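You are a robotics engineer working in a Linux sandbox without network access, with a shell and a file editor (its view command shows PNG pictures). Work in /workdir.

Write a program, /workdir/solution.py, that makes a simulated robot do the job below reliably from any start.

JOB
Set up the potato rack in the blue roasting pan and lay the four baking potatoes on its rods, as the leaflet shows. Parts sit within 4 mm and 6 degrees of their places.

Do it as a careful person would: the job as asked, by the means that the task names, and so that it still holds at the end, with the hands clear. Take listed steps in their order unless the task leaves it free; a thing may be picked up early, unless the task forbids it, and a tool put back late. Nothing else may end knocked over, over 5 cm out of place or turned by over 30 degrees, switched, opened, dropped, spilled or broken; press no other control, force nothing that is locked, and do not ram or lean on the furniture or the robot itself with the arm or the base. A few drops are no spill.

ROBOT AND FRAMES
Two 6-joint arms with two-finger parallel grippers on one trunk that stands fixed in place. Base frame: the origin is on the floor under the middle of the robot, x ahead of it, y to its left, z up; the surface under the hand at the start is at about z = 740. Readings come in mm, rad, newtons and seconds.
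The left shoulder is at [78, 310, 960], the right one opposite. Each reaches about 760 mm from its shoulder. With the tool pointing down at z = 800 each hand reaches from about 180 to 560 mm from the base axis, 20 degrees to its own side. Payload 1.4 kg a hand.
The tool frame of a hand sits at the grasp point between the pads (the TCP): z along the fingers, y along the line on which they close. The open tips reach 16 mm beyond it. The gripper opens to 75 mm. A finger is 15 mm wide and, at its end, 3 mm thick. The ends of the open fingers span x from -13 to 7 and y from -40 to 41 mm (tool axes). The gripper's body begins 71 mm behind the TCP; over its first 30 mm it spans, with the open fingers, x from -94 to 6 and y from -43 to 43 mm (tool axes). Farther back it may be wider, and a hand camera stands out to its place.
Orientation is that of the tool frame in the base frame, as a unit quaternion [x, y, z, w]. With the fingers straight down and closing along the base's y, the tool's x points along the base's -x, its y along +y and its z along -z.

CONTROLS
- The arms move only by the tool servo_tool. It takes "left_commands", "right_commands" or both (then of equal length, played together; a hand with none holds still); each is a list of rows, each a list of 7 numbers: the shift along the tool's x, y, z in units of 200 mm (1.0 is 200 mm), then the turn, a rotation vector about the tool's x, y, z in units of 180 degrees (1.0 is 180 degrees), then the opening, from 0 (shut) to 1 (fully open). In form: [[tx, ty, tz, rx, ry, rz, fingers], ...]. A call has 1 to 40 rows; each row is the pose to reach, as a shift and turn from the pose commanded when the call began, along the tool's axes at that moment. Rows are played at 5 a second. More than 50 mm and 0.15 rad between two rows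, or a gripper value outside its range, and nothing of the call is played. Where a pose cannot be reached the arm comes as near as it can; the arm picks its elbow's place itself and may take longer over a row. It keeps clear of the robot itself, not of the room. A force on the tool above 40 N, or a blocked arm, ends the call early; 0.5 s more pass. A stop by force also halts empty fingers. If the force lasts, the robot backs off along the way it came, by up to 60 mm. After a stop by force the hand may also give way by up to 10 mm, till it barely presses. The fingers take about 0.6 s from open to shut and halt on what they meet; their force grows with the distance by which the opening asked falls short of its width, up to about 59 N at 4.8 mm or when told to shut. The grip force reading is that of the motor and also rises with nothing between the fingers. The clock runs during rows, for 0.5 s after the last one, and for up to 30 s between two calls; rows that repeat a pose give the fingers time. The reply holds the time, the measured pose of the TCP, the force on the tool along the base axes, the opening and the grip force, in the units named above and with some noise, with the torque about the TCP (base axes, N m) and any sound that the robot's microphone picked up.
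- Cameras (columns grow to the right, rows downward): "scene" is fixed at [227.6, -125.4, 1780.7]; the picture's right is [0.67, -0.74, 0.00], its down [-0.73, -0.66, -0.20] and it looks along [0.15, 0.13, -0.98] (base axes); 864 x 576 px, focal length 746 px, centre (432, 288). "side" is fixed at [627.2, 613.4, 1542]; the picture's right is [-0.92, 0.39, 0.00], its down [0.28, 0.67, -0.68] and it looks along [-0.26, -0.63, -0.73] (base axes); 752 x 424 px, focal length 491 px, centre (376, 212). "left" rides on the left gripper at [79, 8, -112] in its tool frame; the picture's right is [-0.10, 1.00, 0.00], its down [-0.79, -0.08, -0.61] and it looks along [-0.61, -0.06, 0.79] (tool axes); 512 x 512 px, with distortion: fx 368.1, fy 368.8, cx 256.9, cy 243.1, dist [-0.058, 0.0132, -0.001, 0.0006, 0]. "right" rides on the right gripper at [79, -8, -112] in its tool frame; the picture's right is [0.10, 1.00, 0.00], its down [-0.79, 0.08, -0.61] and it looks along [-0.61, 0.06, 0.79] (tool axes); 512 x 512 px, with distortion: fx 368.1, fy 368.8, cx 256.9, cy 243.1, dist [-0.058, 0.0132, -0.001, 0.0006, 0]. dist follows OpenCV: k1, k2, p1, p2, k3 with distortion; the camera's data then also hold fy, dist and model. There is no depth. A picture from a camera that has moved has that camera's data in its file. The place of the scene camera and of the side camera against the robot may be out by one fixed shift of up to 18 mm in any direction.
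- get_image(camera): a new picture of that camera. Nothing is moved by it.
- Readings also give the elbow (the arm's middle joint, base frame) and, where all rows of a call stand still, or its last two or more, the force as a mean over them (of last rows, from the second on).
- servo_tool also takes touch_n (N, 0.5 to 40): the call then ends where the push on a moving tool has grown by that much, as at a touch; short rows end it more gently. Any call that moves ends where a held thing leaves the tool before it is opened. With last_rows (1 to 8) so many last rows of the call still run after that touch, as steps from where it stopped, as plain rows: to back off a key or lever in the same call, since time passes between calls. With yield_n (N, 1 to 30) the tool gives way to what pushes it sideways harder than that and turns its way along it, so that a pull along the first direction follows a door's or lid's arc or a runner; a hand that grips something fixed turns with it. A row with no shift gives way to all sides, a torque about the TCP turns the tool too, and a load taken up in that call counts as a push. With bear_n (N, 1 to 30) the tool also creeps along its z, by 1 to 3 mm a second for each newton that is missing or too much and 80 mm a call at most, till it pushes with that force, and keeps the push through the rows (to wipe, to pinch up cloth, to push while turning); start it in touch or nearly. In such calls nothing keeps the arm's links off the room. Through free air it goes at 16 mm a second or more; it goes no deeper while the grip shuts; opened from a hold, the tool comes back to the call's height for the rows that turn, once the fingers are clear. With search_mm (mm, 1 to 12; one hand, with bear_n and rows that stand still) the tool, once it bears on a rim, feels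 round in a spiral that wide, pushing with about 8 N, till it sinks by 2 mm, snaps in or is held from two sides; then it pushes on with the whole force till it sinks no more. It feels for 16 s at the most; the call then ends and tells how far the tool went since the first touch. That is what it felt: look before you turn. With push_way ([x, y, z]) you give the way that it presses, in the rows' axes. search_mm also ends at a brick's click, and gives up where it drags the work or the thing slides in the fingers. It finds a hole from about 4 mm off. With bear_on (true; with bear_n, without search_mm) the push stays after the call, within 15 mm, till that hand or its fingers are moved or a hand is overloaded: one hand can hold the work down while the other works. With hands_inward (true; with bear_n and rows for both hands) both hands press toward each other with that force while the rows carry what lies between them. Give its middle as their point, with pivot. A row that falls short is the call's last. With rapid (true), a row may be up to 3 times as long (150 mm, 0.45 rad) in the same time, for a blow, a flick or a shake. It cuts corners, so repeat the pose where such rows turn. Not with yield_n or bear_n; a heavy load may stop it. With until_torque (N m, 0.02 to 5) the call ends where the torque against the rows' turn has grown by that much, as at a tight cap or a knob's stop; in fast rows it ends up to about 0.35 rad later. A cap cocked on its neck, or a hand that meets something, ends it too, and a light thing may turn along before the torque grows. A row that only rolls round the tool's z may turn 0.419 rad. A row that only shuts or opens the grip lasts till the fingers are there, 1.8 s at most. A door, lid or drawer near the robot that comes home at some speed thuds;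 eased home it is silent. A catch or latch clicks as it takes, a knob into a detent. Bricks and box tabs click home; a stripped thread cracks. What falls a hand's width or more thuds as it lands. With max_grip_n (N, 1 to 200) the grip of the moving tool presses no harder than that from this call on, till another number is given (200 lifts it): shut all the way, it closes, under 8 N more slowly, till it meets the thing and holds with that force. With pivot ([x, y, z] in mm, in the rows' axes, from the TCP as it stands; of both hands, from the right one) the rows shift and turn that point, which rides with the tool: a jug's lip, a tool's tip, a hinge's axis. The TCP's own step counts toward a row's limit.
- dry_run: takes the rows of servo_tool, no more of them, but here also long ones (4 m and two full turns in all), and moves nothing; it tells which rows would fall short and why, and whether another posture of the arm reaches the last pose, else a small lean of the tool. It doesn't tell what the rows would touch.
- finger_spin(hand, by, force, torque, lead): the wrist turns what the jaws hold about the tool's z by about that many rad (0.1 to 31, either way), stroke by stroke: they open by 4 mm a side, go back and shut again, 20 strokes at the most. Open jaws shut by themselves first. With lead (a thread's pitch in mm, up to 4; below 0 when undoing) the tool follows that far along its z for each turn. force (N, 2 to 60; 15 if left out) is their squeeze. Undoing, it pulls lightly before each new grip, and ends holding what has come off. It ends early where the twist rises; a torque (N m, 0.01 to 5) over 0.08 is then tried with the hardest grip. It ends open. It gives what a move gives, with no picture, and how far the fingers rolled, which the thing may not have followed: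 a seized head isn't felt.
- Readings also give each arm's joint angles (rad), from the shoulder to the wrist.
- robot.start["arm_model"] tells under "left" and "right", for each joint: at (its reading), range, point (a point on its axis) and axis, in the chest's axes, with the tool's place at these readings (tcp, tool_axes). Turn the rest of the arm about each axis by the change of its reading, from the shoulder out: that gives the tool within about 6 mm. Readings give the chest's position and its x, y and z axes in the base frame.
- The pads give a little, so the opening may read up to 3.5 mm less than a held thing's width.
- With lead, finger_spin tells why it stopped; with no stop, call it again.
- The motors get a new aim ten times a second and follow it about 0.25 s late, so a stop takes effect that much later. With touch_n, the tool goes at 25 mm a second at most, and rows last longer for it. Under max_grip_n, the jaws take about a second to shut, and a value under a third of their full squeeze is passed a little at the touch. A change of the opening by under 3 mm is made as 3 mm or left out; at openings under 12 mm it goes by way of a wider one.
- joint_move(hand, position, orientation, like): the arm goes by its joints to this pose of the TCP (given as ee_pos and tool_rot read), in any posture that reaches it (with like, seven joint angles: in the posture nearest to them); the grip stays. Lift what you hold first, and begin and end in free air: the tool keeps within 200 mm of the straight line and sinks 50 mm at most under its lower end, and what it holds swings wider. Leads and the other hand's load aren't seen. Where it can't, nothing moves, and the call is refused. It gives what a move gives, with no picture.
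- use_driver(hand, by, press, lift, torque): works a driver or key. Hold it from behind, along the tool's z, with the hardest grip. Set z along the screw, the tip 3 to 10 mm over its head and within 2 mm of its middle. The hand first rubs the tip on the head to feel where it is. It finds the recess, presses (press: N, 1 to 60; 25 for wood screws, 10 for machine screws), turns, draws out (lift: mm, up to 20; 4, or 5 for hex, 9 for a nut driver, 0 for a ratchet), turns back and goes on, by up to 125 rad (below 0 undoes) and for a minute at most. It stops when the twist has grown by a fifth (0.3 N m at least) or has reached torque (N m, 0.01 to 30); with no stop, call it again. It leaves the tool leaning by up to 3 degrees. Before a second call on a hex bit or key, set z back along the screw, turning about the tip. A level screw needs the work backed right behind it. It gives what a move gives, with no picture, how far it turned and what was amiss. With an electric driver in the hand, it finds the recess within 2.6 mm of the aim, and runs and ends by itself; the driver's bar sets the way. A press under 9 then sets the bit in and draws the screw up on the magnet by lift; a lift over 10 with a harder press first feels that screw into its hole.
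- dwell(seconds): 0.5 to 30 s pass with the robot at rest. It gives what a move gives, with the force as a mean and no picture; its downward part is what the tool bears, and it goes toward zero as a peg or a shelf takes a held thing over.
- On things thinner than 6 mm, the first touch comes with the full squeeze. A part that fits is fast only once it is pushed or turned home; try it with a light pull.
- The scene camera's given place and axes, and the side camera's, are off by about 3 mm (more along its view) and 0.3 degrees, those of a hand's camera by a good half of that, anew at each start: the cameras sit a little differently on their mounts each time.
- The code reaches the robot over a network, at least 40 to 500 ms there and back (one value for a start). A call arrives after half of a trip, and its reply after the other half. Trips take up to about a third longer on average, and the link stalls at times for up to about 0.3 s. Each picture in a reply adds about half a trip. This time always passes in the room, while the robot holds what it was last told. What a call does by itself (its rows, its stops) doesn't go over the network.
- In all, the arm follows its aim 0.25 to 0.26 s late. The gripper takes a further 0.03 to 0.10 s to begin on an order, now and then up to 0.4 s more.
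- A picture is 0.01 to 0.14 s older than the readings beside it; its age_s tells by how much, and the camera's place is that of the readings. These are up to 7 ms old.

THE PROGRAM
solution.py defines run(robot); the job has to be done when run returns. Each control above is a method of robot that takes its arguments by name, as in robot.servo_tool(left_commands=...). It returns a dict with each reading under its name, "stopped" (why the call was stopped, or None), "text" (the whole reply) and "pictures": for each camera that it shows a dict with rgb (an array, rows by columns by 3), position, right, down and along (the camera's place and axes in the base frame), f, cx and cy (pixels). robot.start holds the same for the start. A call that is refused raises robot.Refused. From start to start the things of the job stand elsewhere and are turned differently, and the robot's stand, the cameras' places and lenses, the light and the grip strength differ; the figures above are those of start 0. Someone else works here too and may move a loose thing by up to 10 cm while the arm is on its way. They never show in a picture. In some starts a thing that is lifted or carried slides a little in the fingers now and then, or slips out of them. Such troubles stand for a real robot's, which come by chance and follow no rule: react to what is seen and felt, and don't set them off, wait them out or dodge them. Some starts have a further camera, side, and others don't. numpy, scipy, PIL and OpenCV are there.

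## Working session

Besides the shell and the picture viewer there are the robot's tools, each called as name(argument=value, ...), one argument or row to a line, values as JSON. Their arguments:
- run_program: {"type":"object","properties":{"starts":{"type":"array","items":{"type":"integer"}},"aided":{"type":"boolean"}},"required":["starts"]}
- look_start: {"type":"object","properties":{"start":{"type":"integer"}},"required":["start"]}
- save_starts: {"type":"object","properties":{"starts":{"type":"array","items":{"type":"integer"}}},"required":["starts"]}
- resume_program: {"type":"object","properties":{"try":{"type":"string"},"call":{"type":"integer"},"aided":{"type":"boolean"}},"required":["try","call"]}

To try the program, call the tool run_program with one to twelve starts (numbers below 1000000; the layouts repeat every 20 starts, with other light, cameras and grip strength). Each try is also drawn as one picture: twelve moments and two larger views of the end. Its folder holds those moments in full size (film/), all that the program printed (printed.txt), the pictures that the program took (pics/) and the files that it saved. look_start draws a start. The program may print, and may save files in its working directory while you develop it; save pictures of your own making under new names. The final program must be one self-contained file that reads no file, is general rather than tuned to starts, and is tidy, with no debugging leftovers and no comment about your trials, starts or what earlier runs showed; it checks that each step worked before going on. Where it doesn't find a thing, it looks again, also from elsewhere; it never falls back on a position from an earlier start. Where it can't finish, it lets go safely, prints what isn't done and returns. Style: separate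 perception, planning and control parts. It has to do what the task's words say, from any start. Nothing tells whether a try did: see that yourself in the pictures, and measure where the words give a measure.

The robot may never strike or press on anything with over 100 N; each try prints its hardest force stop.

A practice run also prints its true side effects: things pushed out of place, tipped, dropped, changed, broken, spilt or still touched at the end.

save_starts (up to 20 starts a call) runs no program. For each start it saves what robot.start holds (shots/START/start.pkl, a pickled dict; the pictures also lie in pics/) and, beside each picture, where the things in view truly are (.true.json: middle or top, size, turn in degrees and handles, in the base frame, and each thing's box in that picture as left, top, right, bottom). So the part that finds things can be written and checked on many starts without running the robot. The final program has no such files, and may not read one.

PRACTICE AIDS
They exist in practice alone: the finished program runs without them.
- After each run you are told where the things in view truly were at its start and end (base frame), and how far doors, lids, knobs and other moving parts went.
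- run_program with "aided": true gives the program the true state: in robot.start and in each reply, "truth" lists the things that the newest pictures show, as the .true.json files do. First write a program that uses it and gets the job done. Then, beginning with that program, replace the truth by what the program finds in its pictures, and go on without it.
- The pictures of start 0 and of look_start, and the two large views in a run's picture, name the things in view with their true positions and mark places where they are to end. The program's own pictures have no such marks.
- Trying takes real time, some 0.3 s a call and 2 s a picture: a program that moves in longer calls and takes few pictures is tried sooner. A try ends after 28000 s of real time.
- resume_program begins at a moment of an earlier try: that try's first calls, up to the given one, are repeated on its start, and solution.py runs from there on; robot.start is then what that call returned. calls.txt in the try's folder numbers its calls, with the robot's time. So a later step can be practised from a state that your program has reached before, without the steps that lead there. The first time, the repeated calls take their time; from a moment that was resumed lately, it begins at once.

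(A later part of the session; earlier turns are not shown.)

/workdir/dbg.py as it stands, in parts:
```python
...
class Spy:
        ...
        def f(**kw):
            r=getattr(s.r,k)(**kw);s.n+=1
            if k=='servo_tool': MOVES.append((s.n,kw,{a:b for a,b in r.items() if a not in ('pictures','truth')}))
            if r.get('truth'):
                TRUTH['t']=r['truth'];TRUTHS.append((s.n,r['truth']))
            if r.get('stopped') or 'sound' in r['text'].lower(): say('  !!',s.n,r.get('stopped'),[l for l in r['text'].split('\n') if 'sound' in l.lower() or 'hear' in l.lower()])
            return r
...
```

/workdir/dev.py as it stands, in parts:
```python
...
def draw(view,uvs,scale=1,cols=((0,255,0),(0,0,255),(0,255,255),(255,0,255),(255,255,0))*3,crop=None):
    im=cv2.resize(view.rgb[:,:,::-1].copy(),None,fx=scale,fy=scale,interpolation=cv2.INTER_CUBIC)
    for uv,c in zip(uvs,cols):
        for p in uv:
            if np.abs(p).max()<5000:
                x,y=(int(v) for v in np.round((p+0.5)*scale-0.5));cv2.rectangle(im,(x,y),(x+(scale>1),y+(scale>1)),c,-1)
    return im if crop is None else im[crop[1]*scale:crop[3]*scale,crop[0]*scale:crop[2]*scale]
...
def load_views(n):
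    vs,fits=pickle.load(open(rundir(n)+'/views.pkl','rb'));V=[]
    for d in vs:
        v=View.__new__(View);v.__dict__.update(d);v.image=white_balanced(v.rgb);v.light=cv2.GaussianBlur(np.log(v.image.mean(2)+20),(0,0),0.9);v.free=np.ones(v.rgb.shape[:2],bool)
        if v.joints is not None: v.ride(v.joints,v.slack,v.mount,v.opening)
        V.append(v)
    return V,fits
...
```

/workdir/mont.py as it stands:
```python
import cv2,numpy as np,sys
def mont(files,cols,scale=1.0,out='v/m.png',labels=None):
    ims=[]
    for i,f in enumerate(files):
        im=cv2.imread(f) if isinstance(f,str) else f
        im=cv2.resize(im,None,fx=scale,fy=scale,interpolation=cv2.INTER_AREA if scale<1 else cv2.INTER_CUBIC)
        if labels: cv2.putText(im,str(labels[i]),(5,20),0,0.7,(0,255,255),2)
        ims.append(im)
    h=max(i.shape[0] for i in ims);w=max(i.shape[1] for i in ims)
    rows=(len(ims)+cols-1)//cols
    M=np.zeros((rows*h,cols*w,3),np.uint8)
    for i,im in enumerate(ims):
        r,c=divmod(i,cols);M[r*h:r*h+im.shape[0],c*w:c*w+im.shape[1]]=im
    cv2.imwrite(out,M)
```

run_program(
  starts=[9,10,2,4,5,16],
  aided=true,
)

```text
start 9: the program ran to its end; ended at 369 s after 215 calls; force stops 0; side effects: none; picture: runs/020_start9/film.png
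truly, at the start (base frame, mm): roasting pan middle [585.0, 50.0, 754.0], turned -90.0 degrees; notched plate middle [395.0, -10.0, 772.0], turned -102.0 degrees; notched plate middle [442.0, -20.0, 772.0], turned -102.0 degrees; rack rod middle [497.0, -172.0, 762.0], turned 11.0 degrees; rack rod middle [503.0, -204.0, 762.0], turned 11.0 degrees; rack rod middle [510.0, -237.0, 762.0], turned 11.0 degrees; rack rod middle [516.0, -269.0, 762.0], turned 11.0 degrees; baking potato middle [484.0, 240.0, 760.0], turned -6.0 degrees; baking potato middle [486.0, 338.0, 760.0], turned 175.0 degrees; baking potato middle [611.0, 250.0, 760.0], turned -178.0 degrees; baking potato middle [610.0, 328.0, 760.0], turned 7.0 degrees; spacer sleeve middle [430.0, -430.0, 761.0], turned -90.0 degrees; spacer sleeve middle [430.0, -500.0, 761.0], turned -90.0 degrees; ricing disc middle [530.0, -400.0, 761.0], turned -90.0 degrees; press plunger middle [530.0, -500.0, 797.0], turned -90.0 degrees; disc rest middle [530.0, -400.0, 750.0], turned -90.0 degrees
truly, at the end (base frame, mm): roasting pan middle [585.0, 50.0, 754.0], turned -90.0 degrees; notched plate middle [584.0, 160.0, 770.0], turned 0.0 degrees; notched plate middle [584.0, -60.0, 770.0], turned -180.0 degrees; rack rod middle [563.0, 51.0, 788.0], turned 90.0 degrees; rack rod middle [529.0, 50.0, 788.0], turned 90.0 degrees; rack rod middle [640.0, 50.0, 788.0], turned 90.0 degrees; rack rod middle [605.0, 50.0, 788.0], turned 90.0 degrees; baking potato middle [484.0, 240.0, 760.0], turned -6.0 degrees; baking potato middle [623.0, -3.0, 808.0], turned 91.0 degrees; baking potato middle [611.0, 250.0, 760.0], turned -178.0 degrees; baking potato middle [610.0, 328.0, 760.0], turned 7.0 degrees; rack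 leaflet middle [786.0, 50.0, 873.0], turned -90.0 degrees; plate holder middle [417.0, -15.0, 749.0], turned -101.0 degrees; spacer sleeve middle [430.0, -430.0, 761.0], turned -90.0 degrees; spacer sleeve middle [430.0, -500.0, 761.0], turned -90.0 degrees; ricing disc middle [530.0, -400.0, 761.0], turned -90.0 degrees
TROUBLE the pan isn't where it was

start 10: the program ran to its end; ended at 101 s after 55 calls; force stops 0; side effects: roast plate0 is still touched; picture: runs/020_start10/film.png
truly, at the start (base frame, mm): roasting pan middle [585.0, -100.0, 754.0], turned -90.0 degrees; notched plate middle [394.0, -168.0, 772.0], turned -102.0 degrees; notched plate middle [441.0, -179.0, 772.0], turned -102.0 degrees; rack rod middle [510.0, -318.0, 762.0], turned 10.0 degrees; rack rod middle [515.0, -351.0, 762.0], turned 10.0 degrees; rack rod middle [521.0, -383.0, 762.0], turned 10.0 degrees; rack rod middle [527.0, -416.0, 762.0], turned 10.0 degrees; baking potato middle [484.0, 90.0, 760.0], turned -6.0 degrees; baking potato middle [486.0, 188.0, 760.0], turned 175.0 degrees; baking potato middle [611.0, 100.0, 760.0], turned -178.0 degrees; baking potato middle [610.0, 178.0, 760.0], turned 7.0 degrees; spacer sleeve middle [430.0, -580.0, 761.0], turned -90.0 degrees; spacer sleeve middle [430.0, -650.0, 761.0], turned -90.0 degrees; ricing disc middle [530.0, -550.0, 761.0], turned -90.0 degrees; press plunger middle [530.0, -650.0, 797.0], turned -90.0 degrees; disc rest middle [530.0, -550.0, 750.0], turned -90.0 degrees
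truly, at the end (base frame, mm): roasting pan middle [585.0, -100.0, 754.0], turned -90.0 degrees; notched plate middle [572.0, 7.0, 828.0], turned 0.0 degrees; notched plate middle [584.0, -210.0, 770.0], turned -180.0 degrees; rack rod middle [510.0, -318.0, 762.0], turned 10.0 degrees; rack rod middle [515.0, -351.0, 762.0], turned 10.0 degrees; rack rod middle [521.0, -383.0, 762.0], turned 10.0 degrees; rack rod middle [527.0, -416.0, 762.0], turned 10.0 degrees; baking potato middle [484.0, 90.0, 760.0], turned -6.0 degrees; baking potato middle [486.0, 188.0, 760.0], turned 175.0 degrees; baking potato middle [611.0, 100.0, 760.0], turned -178.0 degrees; baking potato middle [610.0, 178.0, 760.0], turned 7.0 degrees; plate holder middle [416.0, -172.0, 749.0], turned -102.0 degrees; rack leaflet middle [784.0, -81.0, 873.0], turned -90.0 degrees; spacer sleeve middle [430.0, -580.0, 761.0], turned -90.0 degrees; spacer sleeve middle [430.0, -650.0, 761.0], turned -90.0 degrees; rod rest middle [518.0, -368.0, 751.0], turned -80.0 degrees
TROUBLE the pan isn't where it was

start 2: the program ran to its end; ended at 275 s after 186 calls; force stops 0; side effects: none; picture: runs/020_start2/film.png
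truly, at the start (base frame, mm): roasting pan middle [567.0, -14.0, 754.0], turned -91.0 degrees; notched plate middle [373.0, 32.0, 772.0], turned -93.0 degrees; notched plate middle [421.0, 30.0, 772.0], turned -93.0 degrees; rack rod middle [518.0, -225.0, 762.0], turned 4.0 degrees; rack rod middle [521.0, -258.0, 762.0], turned 4.0 degrees; rack rod middle [523.0, -291.0, 762.0], turned 4.0 degrees; rack rod middle [525.0, -324.0, 762.0], turned 4.0 degrees; baking potato middle [484.0, 190.0, 760.0], turned -6.0 degrees; baking potato middle [486.0, 288.0, 760.0], turned 175.0 degrees; baking potato middle [611.0, 200.0, 760.0], turned -178.0 degrees; baking potato middle [610.0, 278.0, 760.0], turned 7.0 degrees; spacer sleeve middle [430.0, -480.0, 761.0], turned -90.0 degrees; spacer sleeve middle [430.0, -550.0, 761.0], turned -90.0 degrees; plate holder middle [397.0, 31.0, 749.0], turned -93.0 degrees; ricing disc middle [530.0, -450.0, 761.0], turned -90.0 degrees; disc rest middle [530.0, -450.0, 750.0], turned -90.0 degrees
truly, at the end (base frame, mm): roasting pan middle [567.0, -14.0, 754.0], turned -91.0 degrees; notched plate middle [569.0, 96.0, 770.0], turned -1.0 degrees; notched plate middle [566.0, -125.0, 770.0], turned 179.0 degrees; rack rod middle [546.0, -14.0, 788.0], turned 89.0 degrees; rack rod middle [512.0, -14.0, 788.0], turned 89.0 degrees; rack rod middle [622.0, -16.0, 788.0], turned 89.0 degrees; rack rod middle [588.0, -15.0, 788.0], turned 89.0 degrees; baking potato middle [484.0, 190.0, 760.0], turned -6.0 degrees; baking potato middle [604.0, -68.0, 809.0], turned 90.0 degrees; baking potato middle [611.0, 200.0, 760.0], turned -178.0 degrees; baking potato middle [610.0, 278.0, 760.0], turned 7.0 degrees; plate holder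 middle [397.0, 31.0, 749.0], turned -93.0 degrees; rack leaflet middle [783.0, 41.0, 873.0], turned -91.0 degrees; rod rest middle [522.0, -275.0, 751.0], turned -86.0 degrees
TROUBLE the pan isn't where it was

start 4: the program ran to its end; ended at 337 s after 204 calls; force stops 0; side effects: none; picture: runs/020_start4/film.png
truly, at the start (base frame, mm): roasting pan middle [564.0, -57.0, 754.0], turned -93.0 degrees; notched plate middle [390.0, -11.0, 772.0], turned -92.0 degrees; notched plate middle [438.0, -13.0, 772.0], turned -92.0 degrees; rack rod middle [539.0, -283.0, 762.0], turned -12.0 degrees; rack rod middle [532.0, -315.0, 762.0], turned -12.0 degrees; rack rod middle [525.0, -347.0, 762.0], turned -12.0 degrees; rack rod middle [518.0, -380.0, 762.0], turned -12.0 degrees; baking potato middle [484.0, 140.0, 760.0], turned -6.0 degrees; baking potato middle [486.0, 238.0, 760.0], turned 175.0 degrees; baking potato middle [611.0, 150.0, 760.0], turned -178.0 degrees; baking potato middle [610.0, 228.0, 760.0], turned 7.0 degrees; spacer sleeve middle [430.0, -530.0, 761.0], turned -90.0 degrees; spacer sleeve middle [430.0, -600.0, 761.0], turned -90.0 degrees; ricing disc middle [530.0, -500.0, 761.0], turned -90.0 degrees; press plunger middle [530.0, -600.0, 797.0], turned -90.0 degrees; disc rest middle [530.0, -500.0, 750.0], turned -90.0 degrees
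truly, at the end (base frame, mm): roasting pan middle [564.0, -57.0, 754.0], turned -93.0 degrees; notched plate middle [569.0, 53.0, 770.0], turned -3.0 degrees; notched plate middle [558.0, -167.0, 770.0], turned 177.0 degrees; rack rod middle [542.0, -55.0, 788.0], turned 87.0 degrees; rack rod middle [508.0, -55.0, 788.0], turned 87.0 degrees; rack rod middle [618.0, -61.0, 788.0], turned 87.0 degrees; rack rod middle [584.0, -59.0, 788.0], turned 87.0 degrees; baking potato middle [604.0, -8.0, 809.0], turned 87.0 degrees; baking potato middle [486.0, 238.0, 760.0], turned 175.0 degrees; baking potato middle [611.0, 150.0, 760.0], turned -178.0 degrees; baking potato middle [610.0, 228.0, 760.0], turned 7.0 degrees; plate holder middle [414.0, -12.0, 749.0], turned -92.0 degrees; rack leaflet middle [781.0, -81.0, 873.0], turned -90.0 degrees; rod rest middle [528.0, -333.0, 751.0], turned -102.0 degrees
TROUBLE the pan isn't where it was

start 5: the program ran to its end; ended at 308 s after 208 calls; force stops 0; side effects: none; picture: runs/020_start5/film.png
truly, at the start (base frame, mm): roasting pan middle [585.0, -50.0, 754.0], turned -90.0 degrees; notched plate middle [370.0, -16.0, 772.0], turned -89.0 degrees; notched plate middle [418.0, -16.0, 772.0], turned -89.0 degrees; rack rod middle [490.0, -261.0, 762.0], turned -2.0 degrees; rack rod middle [489.0, -294.0, 762.0], turned -2.0 degrees; rack rod middle [487.0, -327.0, 762.0], turned -2.0 degrees; rack rod middle [486.0, -360.0, 762.0], turned -2.0 degrees; baking potato middle [484.0, 140.0, 760.0], turned -6.0 degrees; baking potato middle [486.0, 238.0, 760.0], turned 175.0 degrees; baking potato middle [611.0, 150.0, 760.0], turned -178.0 degrees; baking potato middle [610.0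, 228.0, 760.0], turned 7.0 degrees; spacer sleeve middle [430.0, -530.0, 761.0], turned -90.0 degrees; spacer sleeve middle [430.0, -600.0, 761.0], turned -90.0 degrees; ricing disc middle [530.0, -500.0, 761.0], turned -90.0 degrees; disc rest middle [530.0, -500.0, 750.0], turned -90.0 degrees; rod rest middle [488.0, -311.0, 751.0], turned -92.0 degrees
truly, at the end (base frame, mm): roasting pan middle [585.0, -50.0, 754.0], turned -90.0 degrees; notched plate middle [584.0, 60.0, 770.0], turned 0.0 degrees; notched plate middle [584.0, -160.0, 770.0], turned 180.0 degrees; rack rod middle [563.0, -49.0, 788.0], turned 90.0 degrees; rack rod middle [529.0, -49.0, 788.0], turned 90.0 degrees; rack rod middle [640.0, -49.0, 788.0], turned 90.0 degrees; rack rod middle [605.0, -50.0, 788.0], turned 90.0 degrees; baking potato middle [623.0, -2.0, 808.0], turned 90.0 degrees; baking potato middle [486.0, 238.0, 760.0], turned 175.0 degrees; baking potato middle [611.0, 150.0, 760.0], turned -178.0 degrees; baking potato middle [610.0, 228.0, 760.0], turned 7.0 degrees; rack leaflet middle [786.0, -50.0, 873.0], turned -90.0 degrees; plate holder middle [394.0, -16.0, 749.0], turned -89.0 degrees; rod rest middle [488.0, -310.0, 751.0], turned -92.0 degrees
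TROUBLE the pan isn't where it was

start 16: the program ran to its end; ended at 296 s after 211 calls; force stops 0; side effects: none; picture: runs/020_start16/film.png
truly, at the start (base frame, mm): roasting pan middle [518.0, -1.0, 754.0], turned -89.0 degrees; notched plate middle [333.0, -48.0, 772.0], turned -91.0 degrees; notched plate middle [381.0, -49.0, 772.0], turned -91.0 degrees; rack rod middle [485.0, -233.0, 762.0], turned 1.0 degrees; rack rod middle [485.0, -266.0, 762.0], turned 1.0 degrees; rack rod middle [486.0, -299.0, 762.0], turned 1.0 degrees; rack rod middle [487.0, -332.0, 762.0], turned 1.0 degrees; baking potato middle [434.0, 190.0, 760.0], turned -6.0 degrees; baking potato middle [436.0, 288.0, 760.0], turned 175.0 degrees; baking potato middle [561.0, 200.0, 760.0], turned -178.0 degrees; baking potato middle [560.0, 278.0, 760.0], turned 7.0 degrees; spacer sleeve middle [380.0, -480.0, 761.0], turned -90.0 degrees; spacer sleeve middle [380.0, -550.0, 761.0], turned -90.0 degrees; ricing disc middle [480.0, -450.0, 761.0], turned -90.0 degrees; disc rest middle [480.0, -450.0, 750.0], turned -90.0 degrees; press plunger middle [480.0, -550.0, 797.0], turned -90.0 degrees
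truly, at the end (base frame, mm): roasting pan middle [518.0, -1.0, 754.0], turned -89.0 degrees; notched plate middle [515.0, 109.0, 770.0], turned 1.0 degrees; notched plate middle [519.0, -111.0, 770.0], turned -179.0 degrees; rack rod middle [496.0, -1.0, 788.0], turned 91.0 degrees; rack rod middle [462.0, -3.0, 788.0], turned 91.0 degrees; rack rod middle [573.0, 1.0, 788.0], turned 91.0 degrees; rack rod middle [538.0, -1.0, 788.0], turned 91.0 degrees; baking potato middle [434.0, 190.0, 760.0], turned -6.0 degrees; baking potato middle [557.0, -52.0, 808.0], turned 93.0 degrees; baking potato middle [561.0, 200.0, 760.0], turned -178.0 degrees; baking potato middle [560.0, 278.0, 760.0], turned 7.0 degrees; plate holder middle [357.0, -48.0, 749.0], turned -91.0 degrees; rack leaflet middle [726.0, -28.0, 873.0], turned -88.0 degrees; rod rest middle [486.0, -283.0, 751.0], turned -89.0 degrees
TROUBLE the pan isn't where it was
```

```bash
cd /workdir; for s in 9 2 4 5 16; do echo == $s; grep -v "^   fit" runs/020_start$s/log.txt | sed -n '/rods done/,$p' | grep "^MOVE\|^aligned\|^sunk\|^settled" | cut -c1-170; tail -2 runs/020_start$s/log.txt | head -1; done; echo == 10; tail -12 runs/020_start10/log.txt; python3 - <<'E'
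from dev import *
ims=[];L=[]
for s in (9,2,4,5,16,10):
    V,F=load_views((20,s));i=len(V)-1
    U=[f[1] for f in F if f[0]==i];M=[f[2] for f in F if f[0]==i]
    ims.append(draw(V[i],[np.vstack(U),np.vstack(M)] if U else [],1,crop=(0,0,512,370)));L.append(s)
mont(ims,3,1.0,'v/a.png',L)
E
```

```text
== 9
MOVE left 2 (38, -52) lean (38, 21, 0.11) roll 0
aligned 2 50 [ 0.4   0.56 -1.07 -0.23 -0.17  0.11]
sunk [-0.57 -1.08  1.19 -0.03  0.26 -0.1 ]
settled 63 [-1.79 -1.02 -1.14 -0.29  0.77  0.09] rack [ 1.02 -1.79 -1.14] ('TRUE', [0.0, -1.0, 0.0], 1, 2)
   fit [64] PanRim 9 0.64 [ 1.02 -1.28  0.84 -0.06 -0.12 -0.17]
== 2
MOVE left 2 (38, -52) lean (44, 21, 0.35) roll 0
aligned 1 43 [ 0.27  0.55 -3.11 -0.12 -1.07 -0.56]
sunk [-0.6  -1.    1.58 -0.14  1.29  0.62]
settled 56 [ 0.11 -0.05  0.6   1.37  5.48 -0.51] rack [0.05 0.11 0.6 ] ('TRUE', [-0.1, -1.3, 1.0], 1, 3)
   fit [57] PanRim 8 0.73 [ 1.38  0.82  1.13  0.13 -0.16 -0.06]
== 4
MOVE right 1 (38, 52) lean (44, -12, 0.16) roll 0
aligned 1 48 [ 0.7   0.11 -0.1   0.02 -0.42  0.14]
sunk [-1.1   0.73  1.03  0.27  0.56 -0.14]
settled 59 [-1.47  0.97  1.55  2.23  2.74 -0.13] rack [-0.97 -1.47  1.55] ('TRUE', [-0.6, -1.0, 1.0], 0, 4)
   fit [60] PanRim 7 0.58 [ 0.64 -1.05  0.48 -0.02 -0.06 -0.08]
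== 5
MOVE right 0 (38, 52) lean (50, -15, 0.24) roll 0
aligned 1 44 [ 0.27 -0.29 -1.36 -0.31 -0.12  0.04]
sunk [-0.3   0.39 -1.09  0.47  0.18 -0.04]
settled 59 [-0.32  0.56 -0.59  2.4   2.69  0.06] rack [-0.56 -0.32 -0.59] ('TRUE', [0.0, -4.0, 0.0], 0, 3)
   fit [60] PanRim 9 0.64 [ 0.26  1.81  0.18  0.07 -0.04  0.16]
== 16
MOVE left 1 (38, -52) lean (38, 15, 0.0) roll 0
aligned 1 58 [ 0.44  0.22  1.59 -0.46  0.15 -0.64]
sunk [-0.68 -0.45  3.54  0.15  0.05  0.63]
settled 61 [-0.76 -1.4  -1.71 -0.12  1.14  0.82] rack [ 1.4  -0.76 -1.71] ('TRUE', [0.1, 0.3, 0.0], 2, 2)
   fit [62] PanRim 45 0.71 [-1.2  -7.23 -6.19 -0.64  0.57 -0.29]
== 10
   fit [13] PanRim 101 0.8 [-6.8   0.07  5.77  0.11 -0.33  0.31]
   fit [13] PlateTop 271 0.93 [-3.13 -0.15  2.34 -0.   -0.32  0.21]
   fit [13] PlateTop 273 0.94 [-3.12 -0.17  2.37 -0.01 -0.33  0.21]
   fit [13] PlateTop 273 0.94 [-3.12 -0.18  2.37 -0.01 -0.33  0.21]
   fit [13] PlateTop 273 0.94 [-3.13 -0.16  2.36  0.   -0.32  0.21]
   fit [13] PlateTop 113 0.41 [ 5.63  0.76  0.85 -0.44 -0.02  0.39]
left [-3.12 -0.17  2.37 -0.01 -0.33  0.21] ('TRUE', [-1.0, -110.0, 30.0], 0, 0)
   fit [14] Wooden 48 1.0 [ 5.3  -1.72  1.25 -0.13 -0.21 -0.16]
   fit [15] PlateEdgeOn 179 0.79 [ 0.39  0.27  0.21 -0.05 -0.26  0.08]
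   fit [16] PlateEdgeOn 198 0.87 [ 0.08 -0.31 -0.05  0.01  0.04 -0.26]
   fit [16] PanRim 96 0.92 [-6.95  1.99  6.46 -0.15 -0.95  0.19]
TROUBLE the pan isn't where it was
```

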